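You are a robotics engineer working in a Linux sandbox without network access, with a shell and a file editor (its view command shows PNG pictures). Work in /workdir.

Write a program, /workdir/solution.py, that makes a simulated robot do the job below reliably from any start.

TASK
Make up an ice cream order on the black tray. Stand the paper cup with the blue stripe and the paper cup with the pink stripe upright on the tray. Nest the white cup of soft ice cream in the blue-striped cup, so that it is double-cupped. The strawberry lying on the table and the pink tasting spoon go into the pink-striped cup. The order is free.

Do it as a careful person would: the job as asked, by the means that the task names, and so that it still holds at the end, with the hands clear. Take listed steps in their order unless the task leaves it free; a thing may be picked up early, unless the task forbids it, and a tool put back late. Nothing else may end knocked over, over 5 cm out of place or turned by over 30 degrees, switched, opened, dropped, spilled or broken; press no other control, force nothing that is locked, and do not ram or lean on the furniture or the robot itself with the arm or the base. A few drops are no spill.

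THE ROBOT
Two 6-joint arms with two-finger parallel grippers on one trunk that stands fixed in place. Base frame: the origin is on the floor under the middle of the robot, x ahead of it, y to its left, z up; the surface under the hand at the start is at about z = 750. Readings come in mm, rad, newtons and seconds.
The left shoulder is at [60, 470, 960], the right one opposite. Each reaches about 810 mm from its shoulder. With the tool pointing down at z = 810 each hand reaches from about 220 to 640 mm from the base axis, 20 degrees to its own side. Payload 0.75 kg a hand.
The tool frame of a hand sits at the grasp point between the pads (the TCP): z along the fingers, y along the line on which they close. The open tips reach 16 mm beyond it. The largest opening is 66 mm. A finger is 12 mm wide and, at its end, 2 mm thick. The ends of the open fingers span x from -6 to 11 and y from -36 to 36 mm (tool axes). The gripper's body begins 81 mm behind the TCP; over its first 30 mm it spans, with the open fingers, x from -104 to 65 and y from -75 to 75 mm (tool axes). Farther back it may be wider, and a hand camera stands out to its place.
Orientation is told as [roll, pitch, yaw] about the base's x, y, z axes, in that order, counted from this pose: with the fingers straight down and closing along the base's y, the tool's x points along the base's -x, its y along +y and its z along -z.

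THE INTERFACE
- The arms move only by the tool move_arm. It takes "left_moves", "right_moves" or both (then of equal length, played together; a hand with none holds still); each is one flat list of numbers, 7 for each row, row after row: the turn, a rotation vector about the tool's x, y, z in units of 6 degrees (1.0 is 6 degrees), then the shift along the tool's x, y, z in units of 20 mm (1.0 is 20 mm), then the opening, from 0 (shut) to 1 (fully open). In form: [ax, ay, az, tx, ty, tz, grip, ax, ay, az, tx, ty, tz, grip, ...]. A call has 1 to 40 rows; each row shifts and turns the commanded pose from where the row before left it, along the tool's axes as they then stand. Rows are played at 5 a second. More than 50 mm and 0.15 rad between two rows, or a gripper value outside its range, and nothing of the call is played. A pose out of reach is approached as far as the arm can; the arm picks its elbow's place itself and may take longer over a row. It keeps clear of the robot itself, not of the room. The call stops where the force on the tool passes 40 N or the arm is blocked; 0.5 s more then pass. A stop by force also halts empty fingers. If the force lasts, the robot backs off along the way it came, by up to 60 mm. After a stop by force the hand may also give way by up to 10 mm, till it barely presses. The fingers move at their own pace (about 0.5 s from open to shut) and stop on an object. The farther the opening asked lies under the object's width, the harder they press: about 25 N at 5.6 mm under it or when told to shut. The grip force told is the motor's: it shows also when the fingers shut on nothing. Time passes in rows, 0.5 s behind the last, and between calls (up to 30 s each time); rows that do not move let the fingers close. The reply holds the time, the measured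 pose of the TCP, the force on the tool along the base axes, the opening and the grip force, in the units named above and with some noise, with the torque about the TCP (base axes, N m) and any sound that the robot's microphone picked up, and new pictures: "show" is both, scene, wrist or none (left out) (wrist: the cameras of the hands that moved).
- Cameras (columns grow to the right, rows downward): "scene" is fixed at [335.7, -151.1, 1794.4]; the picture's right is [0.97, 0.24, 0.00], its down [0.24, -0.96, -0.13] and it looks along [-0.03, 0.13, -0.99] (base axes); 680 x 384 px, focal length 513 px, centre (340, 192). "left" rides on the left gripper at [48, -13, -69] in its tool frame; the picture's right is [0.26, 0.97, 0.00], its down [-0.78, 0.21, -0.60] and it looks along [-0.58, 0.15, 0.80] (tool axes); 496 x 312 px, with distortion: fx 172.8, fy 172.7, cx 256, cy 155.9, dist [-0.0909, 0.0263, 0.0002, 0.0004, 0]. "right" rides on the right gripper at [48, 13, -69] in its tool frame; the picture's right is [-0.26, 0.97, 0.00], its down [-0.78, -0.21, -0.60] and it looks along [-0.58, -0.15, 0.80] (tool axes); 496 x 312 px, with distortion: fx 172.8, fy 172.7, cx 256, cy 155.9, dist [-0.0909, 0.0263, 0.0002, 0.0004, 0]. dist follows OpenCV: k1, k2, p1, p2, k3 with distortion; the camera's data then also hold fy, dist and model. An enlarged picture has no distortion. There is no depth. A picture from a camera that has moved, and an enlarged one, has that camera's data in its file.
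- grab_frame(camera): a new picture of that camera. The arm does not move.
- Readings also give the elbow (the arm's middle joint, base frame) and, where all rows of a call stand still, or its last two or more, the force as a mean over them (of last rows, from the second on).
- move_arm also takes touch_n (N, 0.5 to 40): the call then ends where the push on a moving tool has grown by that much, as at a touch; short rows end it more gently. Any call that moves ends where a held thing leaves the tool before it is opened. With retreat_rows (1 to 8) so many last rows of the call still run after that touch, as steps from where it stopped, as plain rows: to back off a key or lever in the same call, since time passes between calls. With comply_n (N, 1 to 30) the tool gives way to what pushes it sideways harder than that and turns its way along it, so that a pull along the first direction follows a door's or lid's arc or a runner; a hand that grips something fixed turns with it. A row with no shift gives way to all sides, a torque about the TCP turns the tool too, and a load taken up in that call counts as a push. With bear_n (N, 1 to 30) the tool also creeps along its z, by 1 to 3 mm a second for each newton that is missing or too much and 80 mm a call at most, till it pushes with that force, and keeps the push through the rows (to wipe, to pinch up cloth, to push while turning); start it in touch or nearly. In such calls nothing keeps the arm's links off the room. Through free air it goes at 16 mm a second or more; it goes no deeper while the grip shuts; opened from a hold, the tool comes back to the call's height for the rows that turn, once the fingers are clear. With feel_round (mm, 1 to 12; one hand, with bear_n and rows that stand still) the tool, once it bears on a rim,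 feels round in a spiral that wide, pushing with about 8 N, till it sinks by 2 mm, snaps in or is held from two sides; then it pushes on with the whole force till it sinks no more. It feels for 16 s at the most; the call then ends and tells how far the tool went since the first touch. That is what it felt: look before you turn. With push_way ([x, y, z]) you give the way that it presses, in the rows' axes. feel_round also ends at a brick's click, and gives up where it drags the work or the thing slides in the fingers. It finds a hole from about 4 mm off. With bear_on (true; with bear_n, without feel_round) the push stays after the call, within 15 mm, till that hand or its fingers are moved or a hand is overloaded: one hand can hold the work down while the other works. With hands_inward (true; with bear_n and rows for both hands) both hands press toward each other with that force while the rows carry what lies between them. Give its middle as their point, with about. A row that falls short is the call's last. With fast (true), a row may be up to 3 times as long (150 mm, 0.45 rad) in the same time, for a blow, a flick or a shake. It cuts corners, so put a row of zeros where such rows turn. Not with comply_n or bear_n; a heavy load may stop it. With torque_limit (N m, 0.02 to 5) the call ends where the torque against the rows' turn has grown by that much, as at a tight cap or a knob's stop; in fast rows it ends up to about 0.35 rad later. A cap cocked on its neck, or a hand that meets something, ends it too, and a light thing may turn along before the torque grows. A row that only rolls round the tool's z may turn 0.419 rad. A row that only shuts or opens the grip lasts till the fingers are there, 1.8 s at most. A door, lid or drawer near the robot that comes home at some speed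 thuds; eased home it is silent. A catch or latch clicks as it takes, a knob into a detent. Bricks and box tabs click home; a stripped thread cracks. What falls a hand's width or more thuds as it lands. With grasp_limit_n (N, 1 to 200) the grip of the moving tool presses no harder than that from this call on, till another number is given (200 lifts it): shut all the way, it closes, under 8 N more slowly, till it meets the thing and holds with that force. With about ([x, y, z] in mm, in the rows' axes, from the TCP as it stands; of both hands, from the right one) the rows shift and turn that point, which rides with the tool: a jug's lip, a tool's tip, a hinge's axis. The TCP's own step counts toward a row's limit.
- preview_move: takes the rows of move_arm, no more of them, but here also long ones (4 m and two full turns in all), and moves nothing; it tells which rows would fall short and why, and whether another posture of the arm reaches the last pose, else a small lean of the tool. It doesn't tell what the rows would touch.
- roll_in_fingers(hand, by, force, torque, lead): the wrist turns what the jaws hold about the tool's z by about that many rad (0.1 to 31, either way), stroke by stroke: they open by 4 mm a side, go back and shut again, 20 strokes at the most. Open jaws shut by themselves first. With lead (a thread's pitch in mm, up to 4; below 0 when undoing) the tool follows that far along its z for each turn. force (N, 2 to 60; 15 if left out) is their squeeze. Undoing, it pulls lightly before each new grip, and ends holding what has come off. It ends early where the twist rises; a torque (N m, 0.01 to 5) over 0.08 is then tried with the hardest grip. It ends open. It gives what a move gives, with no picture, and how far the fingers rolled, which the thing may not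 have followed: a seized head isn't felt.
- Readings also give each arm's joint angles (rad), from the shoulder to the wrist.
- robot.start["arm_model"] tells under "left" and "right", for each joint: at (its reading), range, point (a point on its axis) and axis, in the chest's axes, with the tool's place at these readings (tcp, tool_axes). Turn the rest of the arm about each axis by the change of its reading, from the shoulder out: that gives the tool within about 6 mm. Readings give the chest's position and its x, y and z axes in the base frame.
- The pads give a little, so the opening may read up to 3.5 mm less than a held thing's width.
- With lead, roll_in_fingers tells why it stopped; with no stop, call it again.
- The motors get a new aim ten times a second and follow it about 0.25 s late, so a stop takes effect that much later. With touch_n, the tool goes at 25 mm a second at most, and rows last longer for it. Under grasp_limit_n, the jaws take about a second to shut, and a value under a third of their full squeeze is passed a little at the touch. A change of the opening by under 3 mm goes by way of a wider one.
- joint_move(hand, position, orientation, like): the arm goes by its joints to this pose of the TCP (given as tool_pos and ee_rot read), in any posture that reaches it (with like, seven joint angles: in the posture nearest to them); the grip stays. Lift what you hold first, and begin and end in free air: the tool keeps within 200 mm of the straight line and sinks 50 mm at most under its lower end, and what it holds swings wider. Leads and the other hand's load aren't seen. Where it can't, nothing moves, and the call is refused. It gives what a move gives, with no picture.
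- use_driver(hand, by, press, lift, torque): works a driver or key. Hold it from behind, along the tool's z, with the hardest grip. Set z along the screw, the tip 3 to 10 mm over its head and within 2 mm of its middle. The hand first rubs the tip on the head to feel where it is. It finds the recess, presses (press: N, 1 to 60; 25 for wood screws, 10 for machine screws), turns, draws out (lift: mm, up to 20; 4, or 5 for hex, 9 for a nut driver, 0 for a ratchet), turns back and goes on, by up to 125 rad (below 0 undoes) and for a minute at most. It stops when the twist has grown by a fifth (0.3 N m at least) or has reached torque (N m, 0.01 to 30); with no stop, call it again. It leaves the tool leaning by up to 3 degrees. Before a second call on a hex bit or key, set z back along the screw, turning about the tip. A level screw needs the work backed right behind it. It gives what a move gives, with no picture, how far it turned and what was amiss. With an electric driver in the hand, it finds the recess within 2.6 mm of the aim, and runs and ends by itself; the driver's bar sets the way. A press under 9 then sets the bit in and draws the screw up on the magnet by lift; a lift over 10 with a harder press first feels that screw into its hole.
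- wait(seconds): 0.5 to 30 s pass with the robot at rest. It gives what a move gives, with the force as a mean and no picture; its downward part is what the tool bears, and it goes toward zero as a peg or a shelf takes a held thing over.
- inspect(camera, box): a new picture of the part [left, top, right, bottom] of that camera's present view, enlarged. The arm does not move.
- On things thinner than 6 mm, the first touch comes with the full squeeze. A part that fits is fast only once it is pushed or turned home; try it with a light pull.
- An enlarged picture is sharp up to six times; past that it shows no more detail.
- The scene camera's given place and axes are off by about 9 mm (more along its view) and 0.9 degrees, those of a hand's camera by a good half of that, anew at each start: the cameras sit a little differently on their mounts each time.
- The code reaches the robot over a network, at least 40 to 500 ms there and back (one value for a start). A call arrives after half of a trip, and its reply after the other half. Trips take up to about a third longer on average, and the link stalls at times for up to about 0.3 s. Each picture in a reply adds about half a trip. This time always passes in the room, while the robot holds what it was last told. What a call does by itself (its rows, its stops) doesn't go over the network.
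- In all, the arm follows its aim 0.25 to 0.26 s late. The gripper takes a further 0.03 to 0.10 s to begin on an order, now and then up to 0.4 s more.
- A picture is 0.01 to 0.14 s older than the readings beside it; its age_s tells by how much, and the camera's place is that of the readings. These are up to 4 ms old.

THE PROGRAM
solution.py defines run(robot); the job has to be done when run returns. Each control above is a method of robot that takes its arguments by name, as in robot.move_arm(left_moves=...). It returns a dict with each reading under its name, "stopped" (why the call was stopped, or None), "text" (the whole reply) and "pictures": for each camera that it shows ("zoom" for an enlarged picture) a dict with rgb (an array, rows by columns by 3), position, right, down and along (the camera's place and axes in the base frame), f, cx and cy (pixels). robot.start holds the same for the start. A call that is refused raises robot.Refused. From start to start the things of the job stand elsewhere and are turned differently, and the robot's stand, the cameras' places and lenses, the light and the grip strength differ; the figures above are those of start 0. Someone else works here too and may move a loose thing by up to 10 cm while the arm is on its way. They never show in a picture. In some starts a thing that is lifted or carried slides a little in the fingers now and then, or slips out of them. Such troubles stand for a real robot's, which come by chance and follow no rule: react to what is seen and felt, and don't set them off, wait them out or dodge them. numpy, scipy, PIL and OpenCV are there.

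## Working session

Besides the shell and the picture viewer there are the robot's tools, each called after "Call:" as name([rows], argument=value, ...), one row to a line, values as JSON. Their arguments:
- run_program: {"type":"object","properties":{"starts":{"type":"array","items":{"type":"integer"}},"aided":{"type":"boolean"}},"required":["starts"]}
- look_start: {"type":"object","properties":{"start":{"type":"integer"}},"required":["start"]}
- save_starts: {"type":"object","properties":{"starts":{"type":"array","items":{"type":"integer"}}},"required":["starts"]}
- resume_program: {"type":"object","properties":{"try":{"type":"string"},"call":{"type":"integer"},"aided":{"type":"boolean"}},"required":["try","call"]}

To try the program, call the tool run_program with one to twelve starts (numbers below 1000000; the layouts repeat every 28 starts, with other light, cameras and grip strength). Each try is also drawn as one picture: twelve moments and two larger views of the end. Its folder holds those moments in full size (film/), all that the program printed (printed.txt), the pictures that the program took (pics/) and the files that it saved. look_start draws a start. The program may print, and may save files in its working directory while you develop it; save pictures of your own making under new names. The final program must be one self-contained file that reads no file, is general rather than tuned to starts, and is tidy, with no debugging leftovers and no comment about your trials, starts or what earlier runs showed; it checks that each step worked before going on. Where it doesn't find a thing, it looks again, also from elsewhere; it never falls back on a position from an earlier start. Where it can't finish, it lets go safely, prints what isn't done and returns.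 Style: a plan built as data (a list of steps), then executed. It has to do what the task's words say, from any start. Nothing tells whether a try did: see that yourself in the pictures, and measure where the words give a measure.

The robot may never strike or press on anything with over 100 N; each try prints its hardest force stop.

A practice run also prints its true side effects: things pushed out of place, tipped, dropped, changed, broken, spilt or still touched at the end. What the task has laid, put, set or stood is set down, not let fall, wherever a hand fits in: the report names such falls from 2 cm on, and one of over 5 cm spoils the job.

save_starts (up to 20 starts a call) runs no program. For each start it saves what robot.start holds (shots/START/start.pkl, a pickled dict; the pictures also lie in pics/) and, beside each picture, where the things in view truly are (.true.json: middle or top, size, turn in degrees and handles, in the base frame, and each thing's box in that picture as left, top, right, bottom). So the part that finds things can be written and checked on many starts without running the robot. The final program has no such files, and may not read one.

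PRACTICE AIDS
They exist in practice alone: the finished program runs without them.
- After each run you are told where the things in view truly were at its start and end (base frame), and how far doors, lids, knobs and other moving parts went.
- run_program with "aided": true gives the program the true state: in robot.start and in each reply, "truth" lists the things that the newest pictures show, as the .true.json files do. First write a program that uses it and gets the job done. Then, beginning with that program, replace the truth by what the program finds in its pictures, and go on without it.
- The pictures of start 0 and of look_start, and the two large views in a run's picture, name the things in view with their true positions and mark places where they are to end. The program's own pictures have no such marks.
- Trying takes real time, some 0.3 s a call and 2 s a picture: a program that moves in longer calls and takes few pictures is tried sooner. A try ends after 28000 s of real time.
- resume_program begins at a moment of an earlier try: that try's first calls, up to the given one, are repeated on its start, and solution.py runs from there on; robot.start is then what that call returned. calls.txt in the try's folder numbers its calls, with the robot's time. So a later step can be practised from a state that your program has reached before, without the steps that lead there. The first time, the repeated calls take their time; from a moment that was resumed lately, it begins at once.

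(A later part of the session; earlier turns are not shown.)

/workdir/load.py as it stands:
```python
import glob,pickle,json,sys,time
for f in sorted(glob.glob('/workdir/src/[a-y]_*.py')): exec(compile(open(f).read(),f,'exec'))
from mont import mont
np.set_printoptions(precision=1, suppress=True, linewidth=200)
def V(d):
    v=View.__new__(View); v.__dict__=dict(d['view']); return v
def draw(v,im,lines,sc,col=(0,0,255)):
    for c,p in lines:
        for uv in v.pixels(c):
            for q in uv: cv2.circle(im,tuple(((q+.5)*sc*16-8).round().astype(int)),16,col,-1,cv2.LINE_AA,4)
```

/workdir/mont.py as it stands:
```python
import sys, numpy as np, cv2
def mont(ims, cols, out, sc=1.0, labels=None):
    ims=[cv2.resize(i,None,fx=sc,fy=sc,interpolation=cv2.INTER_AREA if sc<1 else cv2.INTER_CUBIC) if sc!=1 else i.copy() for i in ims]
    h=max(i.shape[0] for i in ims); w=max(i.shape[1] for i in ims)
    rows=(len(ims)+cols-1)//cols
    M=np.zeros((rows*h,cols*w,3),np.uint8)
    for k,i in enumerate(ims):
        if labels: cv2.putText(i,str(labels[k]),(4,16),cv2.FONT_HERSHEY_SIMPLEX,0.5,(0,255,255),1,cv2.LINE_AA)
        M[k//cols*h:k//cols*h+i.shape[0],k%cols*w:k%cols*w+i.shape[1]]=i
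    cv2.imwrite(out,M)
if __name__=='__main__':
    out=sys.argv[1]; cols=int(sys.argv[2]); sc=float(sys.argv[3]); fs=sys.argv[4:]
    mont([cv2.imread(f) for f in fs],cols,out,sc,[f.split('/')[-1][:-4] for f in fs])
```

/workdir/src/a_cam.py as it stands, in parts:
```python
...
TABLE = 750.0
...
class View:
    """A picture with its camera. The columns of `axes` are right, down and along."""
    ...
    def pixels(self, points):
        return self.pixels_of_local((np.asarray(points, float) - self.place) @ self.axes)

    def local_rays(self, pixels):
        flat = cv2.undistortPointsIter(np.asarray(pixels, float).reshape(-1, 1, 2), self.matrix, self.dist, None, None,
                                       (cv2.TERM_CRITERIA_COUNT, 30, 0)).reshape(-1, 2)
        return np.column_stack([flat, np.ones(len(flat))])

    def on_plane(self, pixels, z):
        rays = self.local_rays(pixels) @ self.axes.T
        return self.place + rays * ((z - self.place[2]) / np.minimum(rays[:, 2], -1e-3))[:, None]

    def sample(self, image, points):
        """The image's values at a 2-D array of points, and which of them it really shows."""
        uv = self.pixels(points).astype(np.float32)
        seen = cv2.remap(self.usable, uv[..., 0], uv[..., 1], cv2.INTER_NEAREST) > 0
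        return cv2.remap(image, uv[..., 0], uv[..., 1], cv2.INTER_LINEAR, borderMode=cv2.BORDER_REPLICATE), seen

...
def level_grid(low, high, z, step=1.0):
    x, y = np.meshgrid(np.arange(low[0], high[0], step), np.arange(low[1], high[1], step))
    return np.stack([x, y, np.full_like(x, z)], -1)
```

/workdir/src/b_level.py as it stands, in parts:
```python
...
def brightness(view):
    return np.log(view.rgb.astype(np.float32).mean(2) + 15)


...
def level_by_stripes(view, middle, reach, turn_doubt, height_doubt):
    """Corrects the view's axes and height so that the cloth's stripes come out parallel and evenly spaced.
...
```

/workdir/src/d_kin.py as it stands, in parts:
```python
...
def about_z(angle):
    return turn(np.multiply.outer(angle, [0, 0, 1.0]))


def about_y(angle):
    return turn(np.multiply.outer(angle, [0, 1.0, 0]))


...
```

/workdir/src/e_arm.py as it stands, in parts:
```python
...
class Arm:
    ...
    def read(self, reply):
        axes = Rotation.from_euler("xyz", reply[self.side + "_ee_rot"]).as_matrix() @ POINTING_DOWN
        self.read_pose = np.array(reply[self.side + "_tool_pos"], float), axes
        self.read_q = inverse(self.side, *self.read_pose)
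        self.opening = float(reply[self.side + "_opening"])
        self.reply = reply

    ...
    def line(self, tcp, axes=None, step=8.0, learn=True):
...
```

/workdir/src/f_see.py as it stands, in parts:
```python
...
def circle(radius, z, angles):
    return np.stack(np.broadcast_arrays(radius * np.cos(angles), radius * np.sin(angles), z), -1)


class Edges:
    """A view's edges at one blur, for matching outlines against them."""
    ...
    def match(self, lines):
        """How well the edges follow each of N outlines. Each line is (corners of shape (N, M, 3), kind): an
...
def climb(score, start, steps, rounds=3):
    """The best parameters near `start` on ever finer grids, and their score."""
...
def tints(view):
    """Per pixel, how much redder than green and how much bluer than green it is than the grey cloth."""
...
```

Call:
resume_program(try="runs/007_start5", call=14, aided=true)

```text
start 5: the program ran to its end; ended at 95 s after 41 calls; force stops 0; side effects: none; picture: runs/008_start5/film.png
truly, at the start (base frame, mm): blue striped paper cup middle [290.0, -112.0, 786.0], turned -124.0 degrees; serving tray middle [497.0, -92.0, 758.0], turned -104.0 degrees; small white ice cream cup middle [351.0, -297.0, 804.0], turned -80.0 degrees; pink striped paper cup middle [420.0, 245.0, 786.0], turned 86.0 degrees; strawberry middle [509.0, 219.0, 765.0], turned -117.0 degrees; tasting spoon middle [321.0, 75.0, 752.0], turned -100.0 degrees; tasting spoon middle [571.0, 403.0, 752.0], turned -89.0 degrees; tasting spoon middle [607.0, 395.0, 752.0], turned -85.0 degrees; marker pen middle [450.0, -320.0, 759.0], turned -85.0 degrees; paper cup middle [455.0, 540.0, 786.0], turned -40.0 degrees
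truly, at the end (base frame, mm): blue striped paper cup middle [291.0, -113.0, 786.0], turned -125.0 degrees; serving tray middle [497.0, -92.0, 758.0], turned -104.0 degrees; small white ice cream cup middle [291.0, -113.0, 830.0], turned -83.0 degrees; pink striped paper cup middle [420.0, 245.0, 786.0], turned 86.0 degrees; strawberry middle [509.0, 219.0, 765.0], turned -117.0 degrees; tasting spoon middle [321.0, 75.0, 752.0], turned -100.0 degrees; marker pen middle [450.0, -320.0, 759.0], turned -85.0 degrees; paper cup middle [455.0, 540.0, 786.0], turned -40.0 degrees; paper cup middle [460.0, 640.0, 786.0], turned -90.0 degrees; data lead plug middle [528.0, -365.0, 753.0], turned -165.0 degrees; green striped paper cup middle [565.0, 540.0, 786.0], turned 160.0 degrees; paper cup middle [570.0, 640.0, 786.0], turned 110.0 degrees; tasting spoon middle [571.0, 403.0, 752.0], turned -89.0 degrees; tasting spoon middle [607.0, 395.0, 752.0], turned -85.0 degrees
truly, parts that move: kitchen scale tare button slides from 0 (shut) to 2 (open) mm: -0 at the start, -0 to -0 on the way, -0 at the end
 62.5 lead [[-5, -29, -16, 1, -1, 0], [3, -2, 5, 2, 6, 0]]
   29 tcp [ 297.1 -122.3  838.9] op 62.5 9.8 F [-5.7, -5.1, 6.0] [('blue ', [291.0, -113.0, 786.0], 0, -123.0), ('small', [291.0, -113.0, 832.0], 0, -82.0)]
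   open tcp [ 297.8 -122.3  839. ] op 66.1 0.0 F [-5.9, -7.3, 6.9] [('blue ', [291.0, -113.0, 786.0], 1, -124.0), ('small', [291.0, -113.0, 830.0], 0, -82.0)]
   open tcp [ 298.2 -122.   839.2] op 66.1 0.0 F [-3.6, -4.0, 6.3] [('blue ', [291.0, -113.0, 786.0], 1, -125.0), ('small', [292.0, -114.0, 830.0], 0, -83.0)]
right to [ 295.7 -124.7  839.8] first [-0.  -0.4 -1.9] then [-0.  -0.4 -1.9] calls 1 F [6.9, 9.9, -10.2] op 66.1 lead [[-5, -29, -16, 1, -1, 0], [3, -2, 6, 2, 6, 0]]
   -3 tcp [ 295.6 -125.1  838. ] op 66.1 0.0 F [6.9, 9.9, -10.2] [('blue ', [291.0, -113.0, 786.0], 0, -125.0), ('small', [291.0, -113.0, 830.0], 0, -83.0)]
right to [ 294.4 -127.5  839.8] first [ 0.8 -1.1 -1.9] then [ 0.8 -1.1 -1.9] calls 1 F [6.2, 11.0, -10.3] op 66.1 lead [[-5, -29, -16, 1, -1, 0], [3, -2, 6, 2, 6, 0]]
   -6 tcp [ 295.2 -128.6  838. ] op 66.1 0.0 F [6.2, 11.0, -10.3] [('blue ', [291.0, -113.0, 786.0], 0, -125.0), ('small', [291.0, -113.0, 830.0], 0, -83.0)]
right to [ 292.7 -131.1  839.8] first [ 0.6 -1.5 -1.6] then [ 0.6 -1.5 -1.6] calls 1 F [6.8, 9.5, -10.4] op 66.1 lead [[-5, -29, -16, 1, -1, 0], [3, -2, 5, 2, 6, 0]]
   -10 tcp [ 293.3 -132.6  838.3] op 66.1 0.1 F [6.8, 9.5, -10.4] [('blue ', [291.0, -113.0, 786.0], 0, -125.0), ('small', [291.0, -113.0, 830.0], 0, -83.0)]
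right to [ 290.6 -135.6  839.8] first [-0.4 -1.5 -1.9] then [-0.4 -1.5 -1.9] calls 1 F [7.9, 9.6, -10.1] op 66.1 lead [[-5, -29, -16, 1, -1, 0], [3, -2, 4, 2, 6, 0]]
   -15 tcp [ 290.2 -137.1  837.9] op 66.1 0.0 F [7.9, 9.6, -10.1] [('blue ', [291.0, -113.0, 786.0], 0, -125.0), ('small', [291.0, -113.0, 830.0], 0, -83.0)]
right to [ 286.4 -144.7  839.8] first [ 0.8 -1.3 -0.5] then [ 0.8 -1.3 -0.5] calls 1 F [6.2, 10.5, -9.4] op 66.1 lead [[-5, -29, -16, 1, -1, 0], [3, -2, 4, 2, 8, 0]]
   -25 tcp [ 287.2 -146.   839.3] op 66.1 0.0 F [6.2, 10.5, -9.4] [('blue ', [291.0, -113.0, 786.0], 0, -125.0), ('small', [291.0, -113.0, 830.0], 0, -83.0)]
right to [ 277.9 -162.8  839.8] first [ 2.4 -0.   1.2] then [ 2.4 -0.   1.2] calls 1 F [6.8, 9.3, -9.1] op 66.1 lead [[-2, -26, -16, 1, -1, -5], [3, -2, 7, 2, 13, 0]]
   -45 tcp [ 280.3 -162.9  841.1] op 66.1 0.0 F [6.8, 9.3, -9.1] [('blue ', [291.0, -113.0, 786.0], 0, -125.0), ('small', [291.0, -113.0, 830.0], 0, -83.0)]
wall 121.203786611557
```

```bash
cd /workdir && cat > pr.sh <<'E'
d=$(ls -d runs/*/ | tail -1); echo $d; sed 's/ lead .*//' $d/printed.txt | grep -v "$1" | cut -c1-${2:-230}
E
bash pr.sh "^right to"
```

```text
runs/008_start5/
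    tcp [ 354.1 -316.1  810.1] op 66.1 0.0 F [-10.6, -1.7, 7.6] [('small', [351.0, -297.0, 804.0], 0, -80.0)]
    tcp [ 355.4 -311.3  810. ] op 66.1 0.1 F [9.5, 1.4, -12.8] [('small', [351.0, -297.0, 804.0], 0, -82.0)]
    tcp [ 358.6 -306.5  810.7] op 66.1 0.0 F [6.2, -1.4, 3.1] [('small', [352.0, -297.0, 804.0], 0, -82.0)]
   closed tcp [ 357.5 -306.4  810.4] op 63.4 5.7 F [3.9, 1.6, 6.3] [('small', [351.0, -296.0, 804.0], 0, -82.0)]
   closed tcp [ 357.4 -306.4  810.4] op 62.6 10.7 F [4.1, -0.5, 2.9] [('small', [351.0, -296.0, 804.0], 0, -82.0)]
   5 tcp [ 355.9 -306.6  814.5] op 62.6 10.6 F [5.3, 0.8, -13.1] [('small', [349.0, -297.0, 808.0], 0, -82.0)]
   10 tcp [ 356.8 -307.4  819.6] op 62.6 10.2 F [7.4, 0.3, -14.8] [('small', [350.0, -297.0, 813.0], 0, -82.0)]
   20 tcp [ 358.  -307.9  830.8] op 62.6 10.4 F [11.1, -0.7, -14.3] [('small', [352.0, -298.0, 824.0], 0, -83.0)]
   40 tcp [ 356.7 -306.7  849.8] op 62.6 10.4 F [7.9, -0.7, -13.5] [('small', [350.0, -297.0, 843.0], 0, -82.0)]
   90 tcp [ 356.7 -306.   901.9] op 62.5 10.8 F [-1.3, -3.0, -12.7] [('small', [350.0, -296.0, 895.0], 0, -82.0)]
    tcp [ 358.3 -306.1  904.1] op 62.5 10.6 F [3.7, 0.3, -9.3] [('small', [352.0, -296.0, 897.0], 1, -82.0)]
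    tcp [ 296.6 -122.6  900.9] op 62.5 10.6 F [7.6, 5.8, -7.2] [('blue ', [290.0, -112.0, 786.0], 0, -124.0), ('small', [291.0, -113.0, 894.0], 0, -82.0)]
   60 tcp [ 296.7 -124.2  867.6] op 62.5 10.5 F [-9.7, -8.1, -0.2] [('blue ', [290.0, -112.0, 786.0], 0, -124.0), ('small', [291.0, -115.0, 861.0], 1, -82.0)]
   45 tcp [ 296.5 -121.5  854.6] op 62.5 10.0 F [3.4, 3.0, 3.5] [('blue ', [290.0, -113.0, 786.0], 0, -123.0), ('small', [290.0, -112.0, 848.0], 0, -82.0)]
   36 tcp [ 296.  -123.8  842.2] op 62.5 9.9 F [-2.4, -6.0, -9.2] [('blue ', [290.0, -114.0, 786.0], 0, -123.0), ('small', [290.0, -114.0, 836.0], 1, -83.0)]
   32 tcp [ 296.5 -121.7  842.1] op 62.5 10.5 F [-6.2, -3.8, 5.5] [('blue ', [290.0, -114.0, 786.0], 0, -123.0), ('small', [291.0, -112.0, 836.0], 0, -82.0)]
   29 tcp [ 297.1 -122.3  838.9] op 62.5 9.8 F [-5.7, -5.1, 6.0] [('blue ', [291.0, -113.0, 786.0], 0, -123.0), ('small', [291.0, -113.0, 832.0], 0, -82.0)]
   open tcp [ 297.8 -122.3  839. ] op 66.1 0.0 F [-5.9, -7.3, 6.9] [('blue ', [291.0, -113.0, 786.0], 1, -124.0), ('small', [291.0, -113.0, 830.0], 0, -82.0)]
   open tcp [ 298.2 -122.   839.2] op 66.1 0.0 F [-3.6, -4.0, 6.3] [('blue ', [291.0, -113.0, 786.0], 1, -125.0), ('small', [292.0, -114.0, 830.0], 0, -83.0)]
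   -3 tcp [ 295.6 -125.1  838. ] op 66.1 0.0 F [6.9, 9.9, -10.2] [('blue ', [291.0, -113.0, 786.0], 0, -125.0), ('small', [291.0, -113.0, 830.0], 0, -83.0)]
   -6 tcp [ 295.2 -128.6  838. ] op 66.1 0.0 F [6.2, 11.0, -10.3] [('blue ', [291.0, -113.0, 786.0], 0, -125.0), ('small', [291.0, -113.0, 830.0], 0, -83.0)]
   -10 tcp [ 293.3 -132.6  838.3] op 66.1 0.1 F [6.8, 9.5, -10.4] [('blue ', [291.0, -113.0, 786.0], 0, -125.0), ('small', [291.0, -113.0, 830.0], 0, -83.0)]
   -15 tcp [ 290.2 -137.1  837.9] op 66.1 0.0 F [7.9, 9.6, -10.1] [('blue ', [291.0, -113.0, 786.0], 0, -125.0), ('small', [291.0, -113.0, 830.0], 0, -83.0)]
   -25 tcp [ 287.2 -146.   839.3] op 66.1 0.0 F [6.2, 10.5, -9.4] [('blue ', [291.0, -113.0, 786.0], 0, -125.0), ('small', [291.0, -113.0, 830.0], 0, -83.0)]
   -45 tcp [ 280.3 -162.9  841.1] op 66.1 0.0 F [6.8, 9.3, -9.1] [('blue ', [291.0, -113.0, 786.0], 0, -125.0), ('small', [291.0, -113.0, 830.0], 0, -83.0)]
wall 121.203786611557
```

```bash
cd /workdir && cat > t.py <<'E'
from load import *
H=pickle.load(open('w/hand.pkl','rb'))
ims=[];lab=[]
for run in ('004_start0','004_start1'):
    L=pickle.load(open(f'runs/{run}/log.pkl','rb'))
    sv0=View(L[3][2]['pictures']['scene']); sv=View(L[3][2]['pictures']['scene']); level_by_stripes(sv,np.array([500.,0]),np.array([350,600]),0.015,10); C=sv.axes@sv0.axes.T
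    for i in range(4,12):
        v=View(L[i][2]['pictures']['zoom']); v.axes=C@v.axes; v.place=sv.place; H.append(dict(name=f'{run} z{i}',view=v.__dict__,truth=L[i][2]['truth']))
for nm,z,s,n in (('strawberry',765,0.25,40),('tasting spoon',753,0.45,72)):
  ims=[];lab=[]
  for d in H:
    v=V(d)
    for t in d['truth']:
        if t['name']!=nm or t['centre'][1]>300: continue
        c=np.array([*t['centre'][:2],z*1.]); uv=v.pixels(c); gr=np.linalg.norm(c-v.place)/v.matrix[0,0]
        if not(20<uv[0]<v.rgb.shape[1]-20 and 15<uv[1]<v.rgb.shape[0]-20) or gr>1.3 or (c-v.place)@v.axes[:,2]<30: continue
        g=level_grid((-n,-n),(n,n),0,s)@about_z(np.radians(t['yaw'])).T+c; a,_=v.sample(v.rgb,g); a=a[...,::-1].copy()
        if (tints(v)[...,0][int(uv[1])-15:int(uv[1])+15,int(uv[0])-15:int(uv[0])+15]).max()<0.3: continue
        for k in range(0,int(2*n),10): cv2.line(a,(int(k/s),0),(int(k/s),8),(0,255,0)); cv2.line(a,(0,int(k/s)),(8,int(k/s)),(0,255,0))
        ims.append(a); lab.append(d['name'][4:]+' %.0f'%np.degrees(np.arccos((v.place-c)[2]/np.linalg.norm(v.place-c))))
  mont(ims[:12],6,f'w/m{nm[0]}.png',1,lab)
mont([cv2.imread('w/ms.png'),cv2.imread('w/mt.png')],1,'w/m1.png')
E
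python3 t.py
```

```text
(no output)
```

View /workdir/w/m1.png

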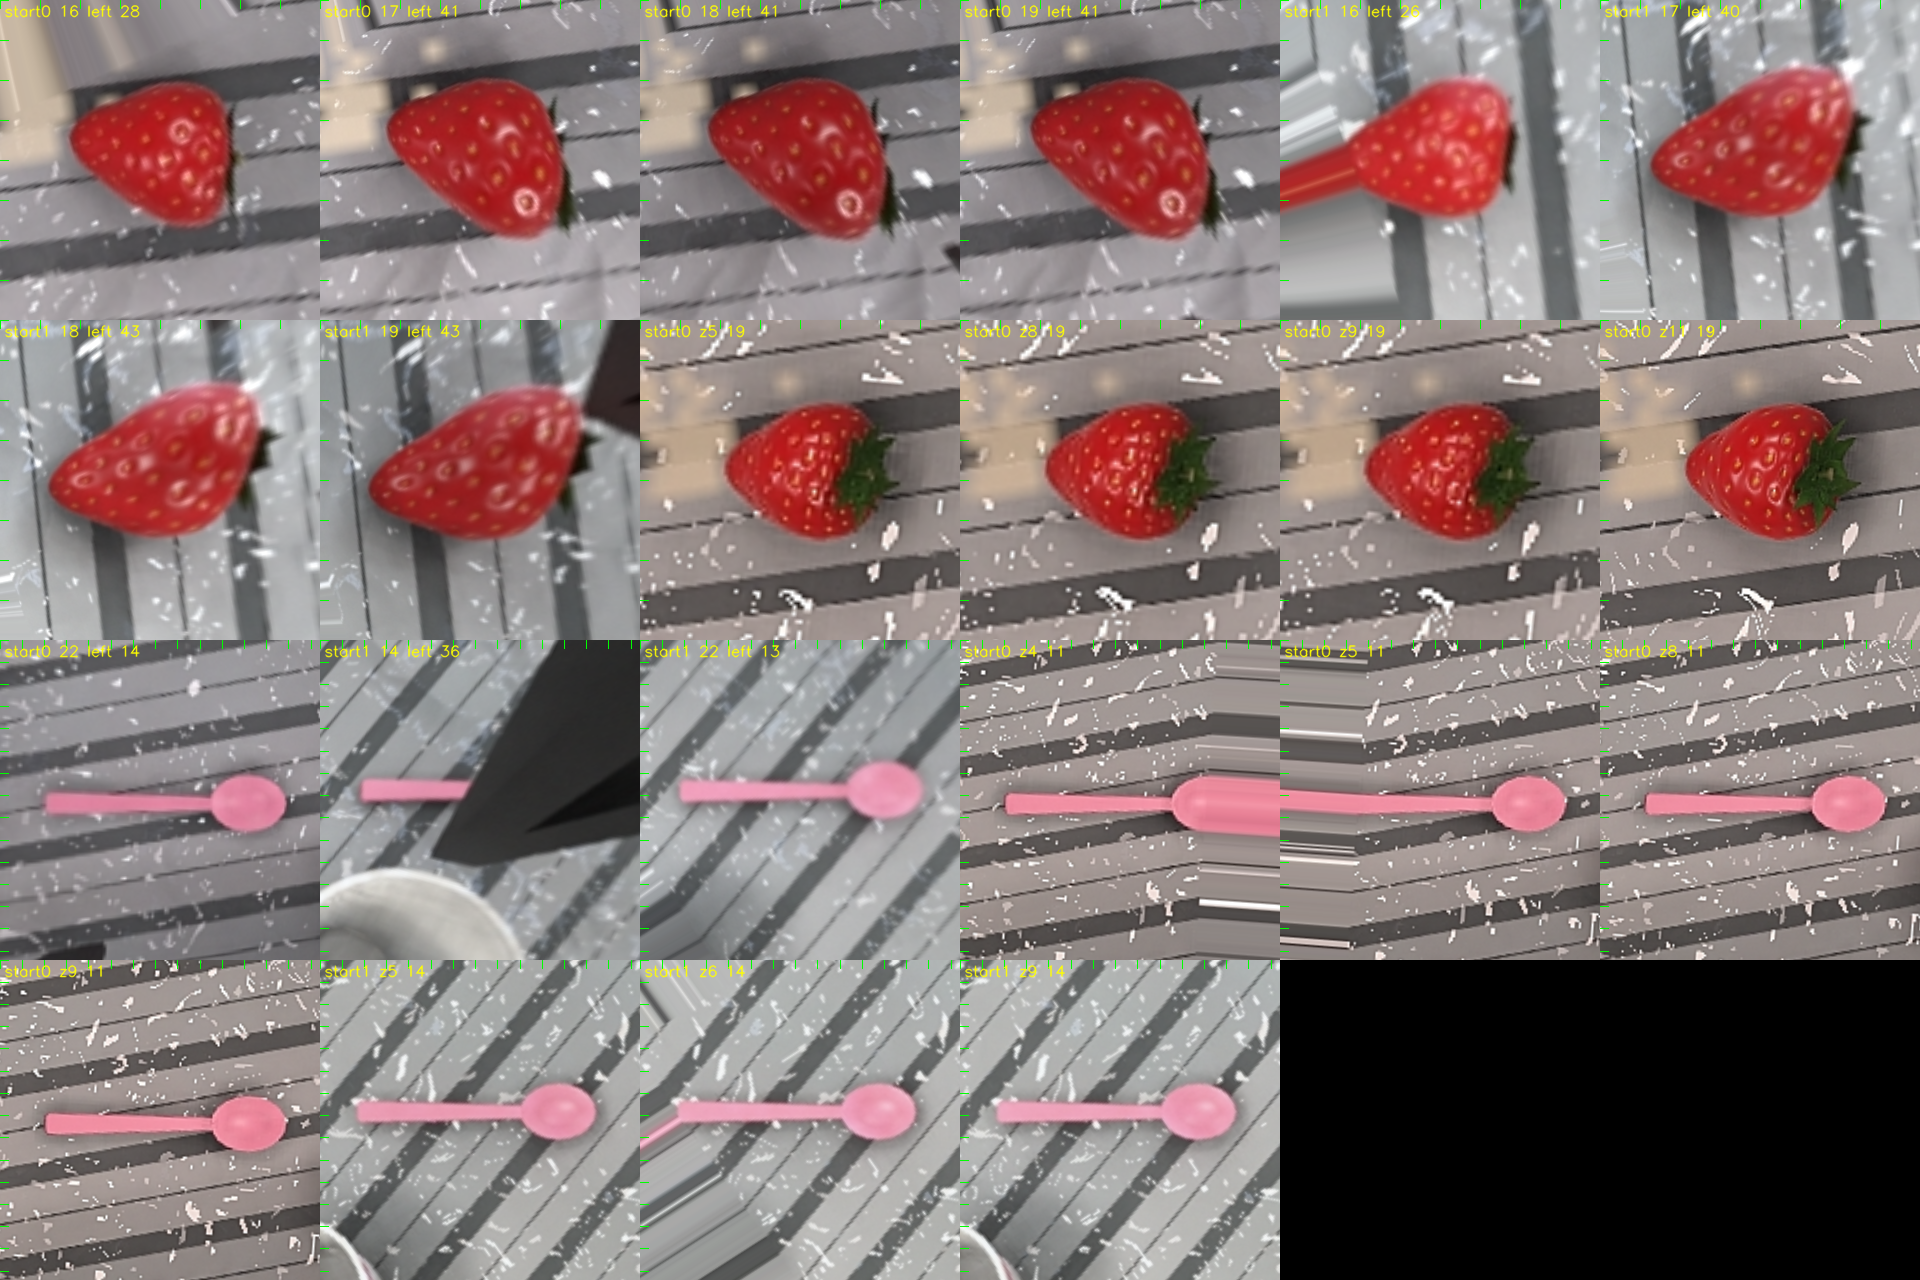

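```bash
cd /workdir && cat >> src/f_see.py <<'E'


# Outlines in the things' own frames: x runs from the strawberry's tip to its stalk, and along the spoon to its bowl.
AROUND = np.linspace(0, 2 * np.pi, 24, endpoint=False)
BERRY = np.vstack([circle(radius, along, AROUND)[:, [2, 0, 1]] * [1, 1, 0.9] for along, radius in (
    (11, 8), (9, 12.5), (5, 16), (0, 17), (-8, 14.5), (-16, 9.5), (-22, 5), (-25, 1))]) @ about_y(-0.3).T
SPOON = np.vstack([circle(1, 0, AROUND) * [16.5, 12.5, 0] + [37.5, 0, 1], [[-54, -4.5, 0], [-54, 4.5, 0]]])
SHAPES = {"strawberry": (BERRY, 15.0, 1.8), "spoon": (SPOON, 3.0, 2.5)}


def colour_mask(view, name):
    red, blue = np.moveaxis(tints(view), -1, 0)
    if name == "strawberry":
        return (red > 0.6) & (blue < 0.25 * red) & (blue > -0.3 * red) & (view.usable > 0)
    return (red > 0.17) & (blue > 0.2 * red) & (blue < 0.9 * red) & (view.rgb[..., 0] > 90) & (view.usable > 0)


def find_shapes(view, name, floor=TABLE):
    """Patches of the strawberry's or the spoon's colour, fitted with its outline as if it lay on the floor:
    (middle, yaw, misfit) triples, the best first. A misfit under 1 is a whole, clear sighting."""
    model, height, tolerance = SHAPES[name]
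    mask = cv2.morphologyEx(colour_mask(view, name).astype(np.uint8), cv2.MORPH_CLOSE, np.ones((3, 3), np.uint8))
    found = []
    for contour in cv2.findContours(mask, cv2.RETR_EXTERNAL, cv2.CHAIN_APPROX_SIMPLE)[0]:
        pixels = cv2.convexHull(contour)[:, 0]
        middle = view.on_plane(pixels.mean(0), floor + height)[0]
        distance = np.linalg.norm(middle - view.place)
        grain = distance / view.matrix[0, 0]
        if not (in_workspace(middle) and 100 < cv2.contourArea(contour) * grain ** 2 < 6000):
            continue
        sight = (middle - view.place) / distance
        ways = circle(1, 0, AROUND)[:, :2] @ np.linalg.svd(sight[None])[2][1:]

        def extent(rays):
            return (distance * (rays @ ways.T) / (rays @ sight)[:, None]).max(0)

        seen = extent(view.local_rays(pixels) @ view.axes.T)

        def misfit(x):
            body = model @ about_z(x[2]).T + [x[0], x[1], middle[2]]
            return np.append(extent(body - view.place) + x[3] * grain - seen, x[3])

        fit = min((least_squares(misfit, [*middle[:2], yaw, 0], max_nfev=20) for yaw in AROUND[::4]), key=lambda f: f.cost)
        found.append((np.append(fit.x[:2], middle[2]), fit.x[2], fit.fun.std() / np.hypot(tolerance, 0.4 * grain)))
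    return sorted(found, key=lambda shape: shape[2])


def in_workspace(point):
    return 150 < point[0] < 850 and abs(point[1]) < 650


TRAY_SIZE, TRAY_RIM, TRAY_FLOOR = np.array([125.0, 80.0]), TABLE + 15, TABLE + 4


def find_tray(view):
    """The tray as (middle, yaw of its long side, score)."""
    grid = level_grid((200, -450), (950, 450), TRAY_RIM, 5.0)
    image, seen = view.sample(cv2.GaussianBlur(brightness(view), (0, 0), 0.8), grid)
    dark = np.clip((np.percentile(image[seen], 65) - image - 0.3) / 0.2, -1, 1) * seen
    around = level_grid((-175, -175), (176, 176), 0, 5.0)
    yaws, responses = np.radians(np.arange(0, 180, 6)), []
    for yaw in yaws:
        beyond = (np.abs(around @ about_z(yaw))[..., :2] - TRAY_SIZE).max(-1)
        inner, outer = (beyond < 0) & (beyond > -25), (beyond > 0) & (beyond < 25)
        responses.append(cv2.filter2D(dark, -1, (inner / inner.sum() - outer / outer.sum()).astype(np.float32)))
    k, *peak = np.unravel_index(np.argmax(responses), np.shape(responses))
    angles = np.linspace(0, 2 * np.pi, 65)
    rim = np.sign(circle(1, 0, angles)) * np.abs(circle(1, 0, angles)) ** 0.15 * [*TRAY_SIZE, 0]
    pose = np.append(grid[tuple(peak)][:2], yaws[k])
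    for blur, step in ((2.0, 3.0), (1.0, 1.0)):
        edges = Edges(view, blur)
        pose, score = climb(lambda x: edges.match([(rim @ np.swapaxes(about_z(x[:, 2]), 1, 2) + np.insert(
            x[:, None, :2], 2, TRAY_RIM, -1), "dark")]), pose, [step, step, step / 120], 2)
    return np.append(pose[:2], TRAY_FLOOR), pose[2], score
E
python3 - <<'E'
s=open('/workdir/src/f_see.py').read()
s=s.replace('''    rim = np.sign(circle(1, 0, angles)) * np.abs(circle(1, 0, angles)) ** 0.15 * [*TRAY_SIZE, 0]
''','''    rim = circle(1 / np.linalg.norm([np.cos(angles), np.sin(angles)], 14, axis=0), 0, angles) * [*TRAY_SIZE, 0]
''')
open('/workdir/src/f_see.py','w').write(s)
E
cat > t.py <<'E'
from load import *
S=pickle.load(open('w/scene.pkl','rb'))+pickle.load(open('w/hand.pkl','rb'))
wrap=lambda a,p=360:(a+p/2)%p-p/2
for i,d in enumerate(S):
    v=V(d); txt=d['name']; t0=time.time()
    for nm,tn in (('strawberry','strawberry'),('spoon','tasting spoon')):
        T=sorted([t for t in d['truth'] if t['name']==tn],key=lambda t:t['centre'][0])
        F=find_shapes(v,nm)
        if T: txt+=' | '+str([((p-T[0]['centre'])[:2].round().astype(int).tolist(),int(wrap(np.degrees(y)-T[0]['yaw'])),round(float(m),2)) for p,y,m in F[:3]])
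    T=[t for t in d['truth'] if 'tray' in t['name']][0]; p,y,s=find_tray(v)
    print(txt,'| tray',(p-T['centre'])[:2],int(wrap(np.degrees(y)-T['yaw']-90,180)),round(float(s),2),round(time.time()-t0,1))
E
python3 t.py 2>&1 | cut -c1-200
```

```text
scene 0 | [([-6, 1], -115, 0.33)] | [([-2, 2], 0, 0.23)] | tray [-4.8  1.6] 0 0.8 0.5
scene 1 | [([2, -1], 1, 0.3)] | [([-2, -3], 0, 0.3)] | tray [-6. -2.] 0 0.89 0.5
scene 2 | [([-17, -3], -2, 0.31)] | [([-13, -6], 1, 0.31)] | tray [-14.   -8.4] 0 0.9 0.5
scene 3 | [([3, -6], 0, 0.2)] | [([2, -2], -2, 0.28)] | tray [ 0.2 -3.4] 0 0.89 0.6
scene 4 | [([-5, -5], 96, 0.45)] | [([-1, -6], 0, 0.17)] | tray [-23.2  -4.8] -1 0.57 0.5
scene 5 | [([8, -3], -2, 0.35)] | [([11, 1], 0, 0.2)] | tray [8.8 2. ] 1 0.89 0.5
scene 6 | [([5, 6], -1, 0.34)] | [([0, 8], 0, 0.24)] | tray [1.8 7.6] 0 0.88 0.5
scene 7 | [([1, 4], -4, 0.3)] | [([1, -3], 0, 0.31)] | tray [ 1.6 -2.8] 0 0.92 0.5
scene 8 | [([3, 7], 121, 0.31)] | [([0, 5], 0, 0.42)] | tray [-0.6  8.2] 0 0.94 0.5
scene 9 | [([2, 10], 113, 0.35)] | [([-1, 12], 0, 0.23)] | tray [-1.2 13. ] 0 0.89 0.5
scene 10 | [([6, -1], 0, 0.45)] | [([3, 3], 0, 0.26)] | tray [1.2 2.6] -1 0.81 0.6
scene 11 | [([-1, -10], 1, 0.48)] | [([-6, -9], 0, 0.2)] | tray [ -54.8 -233.2] -89 0.52 0.5
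scene 12 | [([0, -1], -1, 0.37)] | [([0, 5], 0, 0.22)] | tray [-0.8  5.6] 0 0.71 0.5
scene 13 | [([-11, 2], -5, 0.31)] | [([-7, 2], 0, 0.27)] | tray [-7.  -0.8] 0 0.73 0.5
scene 14 | [([-4, -13], 109, 0.36)] | [([-3, -10], 0, 0.17)] | tray [-355.   -85.2] 74 0.34 0.5
scene 15 | [([6, 2], -6, 0.28)] | [([-1, -5], 0, 0.33)] | tray [ 2.6 -2.2] 0 0.87 0.4
scene 16 | [([2, -4], 109, 0.35)] | [([2, 0], 0, 0.27)] | tray [3.8 1.4] 0 0.83 0.5
scene 17 | [([-5, -4], -2, 0.26)] | [([2, -3], 0, 0.3)] | tray [-1.8 -5.6] 0 0.88 0.4
scene 18 | [([-10, -2], -2, 0.37)] | [([-3, -6], 0, 0.29)] | tray [-3.2 -7. ] 0 0.84 0.4
scene 19 | [([-6, 0], 1, 0.32)] | [([-2, 5], 0, 0.33)] | tray [-3.2  3.4] 0 0.86 0.5
scene 20 | [([-1, -12], -6, 0.34)] | [([1, -8], 0, 0.37)] | tray [-2.4 -6. ] 0 0.88 0.4
scene 21 | [([4, 1], 0, 0.42)] | [([2, -2], 0, 0.32)] | tray [ 0.8 -6.2] 0 0.74 0.5
scene 22 | [([-18, 4], -4, 0.26)] | [([-17, 34], -162, 4.44), ([-15, -17], -151, 5.18)] | tray [-14.2   0.2] 0 0.76 0.6
scene 23 | [([-9, -3], 1, 0.42)] | [([-5, -7], 0, 0.28)] | tray [-5.8 -7.4] -1 0.82 0.5
scene 24 | [([1, -6], 0, 0.35)] | [([13, -23], 0, 1.84)] | tray [ 5.8 -0.6] 0 0.61 0.5
scene 25 | [([-4, 9], -1, 0.28)] | [([2, -30], 12, 4.36)] | tray [-346.2  476.2] 2 0.33 0.5
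scene 26 | [([7, -1], 0, 0.36)] | [([2, 1], 0, 0.19)] | tray [2.8 0.2] 0 0.92 0.5
scene 27 | [([8, 3], 0, 0.53)] | [([4, 1], 0, 0.17)] | tray [4.  0.8] 1 0.58 0.5
004_start0 0 left | [([-2, -4], 3, 0.23)] | [([-1, 3], 0, 0.16)] | tray [-29.  586.6] 28 0.31 0.5
004_start0 13 left | [([-2, -4], 6, 0.38)] | [([-2, 28], 16, 3.54)] | tray [389.6 485.6] -1 0.18 0.4
004_start0 14 left | [([-1, -4], 9, 0.46)] | [([-1, 27], 15, 3.29)] | tray [414.8 473.2] -1 0.09 0.5
004_start0 16 left | [([-2, -4], 0, 0.43)] | [] | tray [399.6 431.8] -4 0.23 0.4
004_start0 17 left | [([-2, -4], 3, 0.48)] | [] | tray [18.2 58.6] -55 0.4 0.4
004_start0 18 left | [([-2, -4], 3, 0.51)] | [] | tray [286.2 357.4] -14 0.21 0.3
004_start0 19 left | [([-2, -5], 3, 0.49)] | [] | tray [123.  277.6] 19 0.37 0.4
004_start0 22 left | [([2, -5], 57, 1.06)] | [([-2, 3], 0, 0.18)] | tray [ 221.2 -275. ] -50 0.19 0.5
004_start0 23 left | [([-5, 3], 153, 0.48)] | [([-67, 142], -93, 2.72), ([-6, 31], 176, 2.93)] | tray [-346.   591.2] 87 0.34 0.5
004_start0 24 left | [] | [] | tray [0.4 0. ] 0 0.12 0.3
004_start0 0 right | [] | [([-2, 6], 0, 0.23), ([-60, 127], 81, 3.59)] | tray [-7.4  4.8] 0 0.89 0.4
004_start0 32 right | [([-3, 7], 140, 0.73)] | [([-80, 172], -153, 2.54), ([10, -30], 138, 4.42)] | tray [-200.2  332.6] 51 0.38 0.5
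004_start0 33 right | [([-3, 4], -4, 0.76)] | [] | tray [-15.2   3.8] 0 0.48 0.5
004_start0 35 right | [([-9, 10], 159, 1.14)] | [] | tray [376.2 -50.4] -12 0.32 0.4
004_start0 36 right | [([10, -13], 28, 1.03)] | [] | tray [381.2 -58. ] -2 0.22 0.4
004_start0 39 right | [] | [([-63, 335], 128, 1.2)] | tray [-10.2  -3.6] 1 0.7 0.4
004_start0 40 right | [] | [] | tray [-21.6 -11. ] 0 0.45 0.2
004_start0 41 right | [] | [] | tray [-342.6   76.2] 81 0.18 0.2
004_start0 42 right | [] | [] | tray [-200.2   94.2] -80 0.24 0.3
004_start1 0 left | [([2, -4], 0, 0.53)] | [([-2, -6], 0, 0.24)] | tray [ 304.2 -187.2] -44 0.28 0.5
004_start1 13 left | [([1, -3], 0, 0.5)] | [([-18, 8], 177, 2.01)] | tray [ 28.  505.4] 86 0.46 0.5
004_start1 14 left | [([1, -2], 2, 0.43)] | [([-23, 11], 172, 2.87)] | tray [ 46.4 -29.8] -84 0.4 0.5
004_start1 16 left | [([2, -2], 1, 0.37)] | [] | tray [ 225.2 -101.4] 86 0.33 0.4
004_start1 17 left | [([2, -3], -2, 0.43)] | [] | tray [324.2 345.2] 39 0.38 0.4
004_start1 18 left | [([1, -3], -3, 0.48)] | [] | tray [331.2 337.4] 0 0.38 0.4
004_start1 19 left | [([2, -2], -3, 0.5)] | [] | tray [259.2 237.8] 25 0.43 0.4
004_start1 22 left | [([-9, -6], -148, 1.14)] | [([-2, -4], 0, 0.16)] | tray [335.2  14.4] -10 0.32 0.4
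004_start1 23 left | [([1, -2], -2, 0.61)] | [([-3, 4], -172, 0.52), ([4, 117], -149, 2.94)] | tray [126.6 358.4] 31 0.32 0.4
004_start1 24 left | [] | [] | tray [-1.2 -3.2] 0 0.11 0.2
004_start1 0 right | [] | [([-3, -6], 1, 0.18)] | tray [-9.  -4.6] 0 0.52 0.4
004_start1 32 right | [([3, -4], -5, 0.59)] | [([16, -16], 6, 2.62)] | tray [-10.   -4.4] -1 0.57 0.5
004_start1 33 right | [([3, -6], -13, 0.64)] | [([16, -14], 12, 2.46)] | tray [-10.8  -4.4] 0 0.52 0.5
004_start1 35 right | [] | [] | tray [1.2 1.4] -6 0.07 0.2
004_start1 36 right | [] | [] | tray [348.2 -59. ] 3 0.33 0.3
004_start1 39 right | [] | [([38, 376], -95, 0.81), ([22, -12], -55, 1.2)] | tray [ -9.6 -13.2] 0 0.65 0.4
004_start1 40 right | [] | [] | tray [-22.2 -35.4] -4 0.43 0.3
004_start1 41 right | [] | [] | tray [-394.6  188.6] -88 0.14 0.3
004_start1 42 right | [] | [] | tray [-217.4   36.2] -80 0.29 0.3
005_start5 0 left | [([8, -5], 8, 0.5)] | [([13, -1], 2, 0.42)] | tray [410.4 -68.4] -23 0.27 0.4
005_start5 0 right | [] | [([12, -4], -1, 0.18), ([128, 188], 83, 2.78)] | tray [ 7.  -2.4] 0 0.76 0.4
005_start5 3 right | [] | [([133, 245], -39, 1.74), ([1, -30], 25, 2.93)] | tray [ 8.4 -6.4] 2 0.62 0.4
005_start5 37 right | [] | [([129, 250], -41, 1.93), ([-4, -35], 13, 2.56)] | tray [ 9.2 -7. ] 2 0.63 0.4
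005_start5 51 right | [] | [] | tray [-308.6  515.2] -72 0.1 0.3
005_start5 59 right | [] | [] | tray [-305.   295.2] -71 0.0 0.3
```

```bash
cd /workdir && cat > t.py <<'E'
from load import *
S=pickle.load(open('w/scene.pkl','rb'))
ims=[];lab=[]
for i in sorted(range(28),key=lambda i:S[i]['view']['place'][0])[::3][:9]:
    v=V(S[i]); g=level_grid((-100,-650),(300,650),835,2.0); a,s=v.sample(v.rgb,g); a=(255*(a/255.)**0.6*s[...,None]).astype(np.uint8); a=a[...,::-1].transpose(1,0,2).copy()
    for x in (0,100,150,200): cv2.line(a,((x+100)//2,0),((x+100)//2,700),(0,255,0))
    ims.append(a); lab.append(str(v.place[[0,2]].astype(int)))
mont(ims,9,'w/m1.png',1.1,lab)
E
python3 t.py
```

```text
(no output)
```

View /workdir/w/m1.png

```text
read_image /workdir/w/m1.png failed: ret.returncode=1, ret.stderr=b'convert: the picture is 6435x220 pixels; each side may be at most 4096\n'
```

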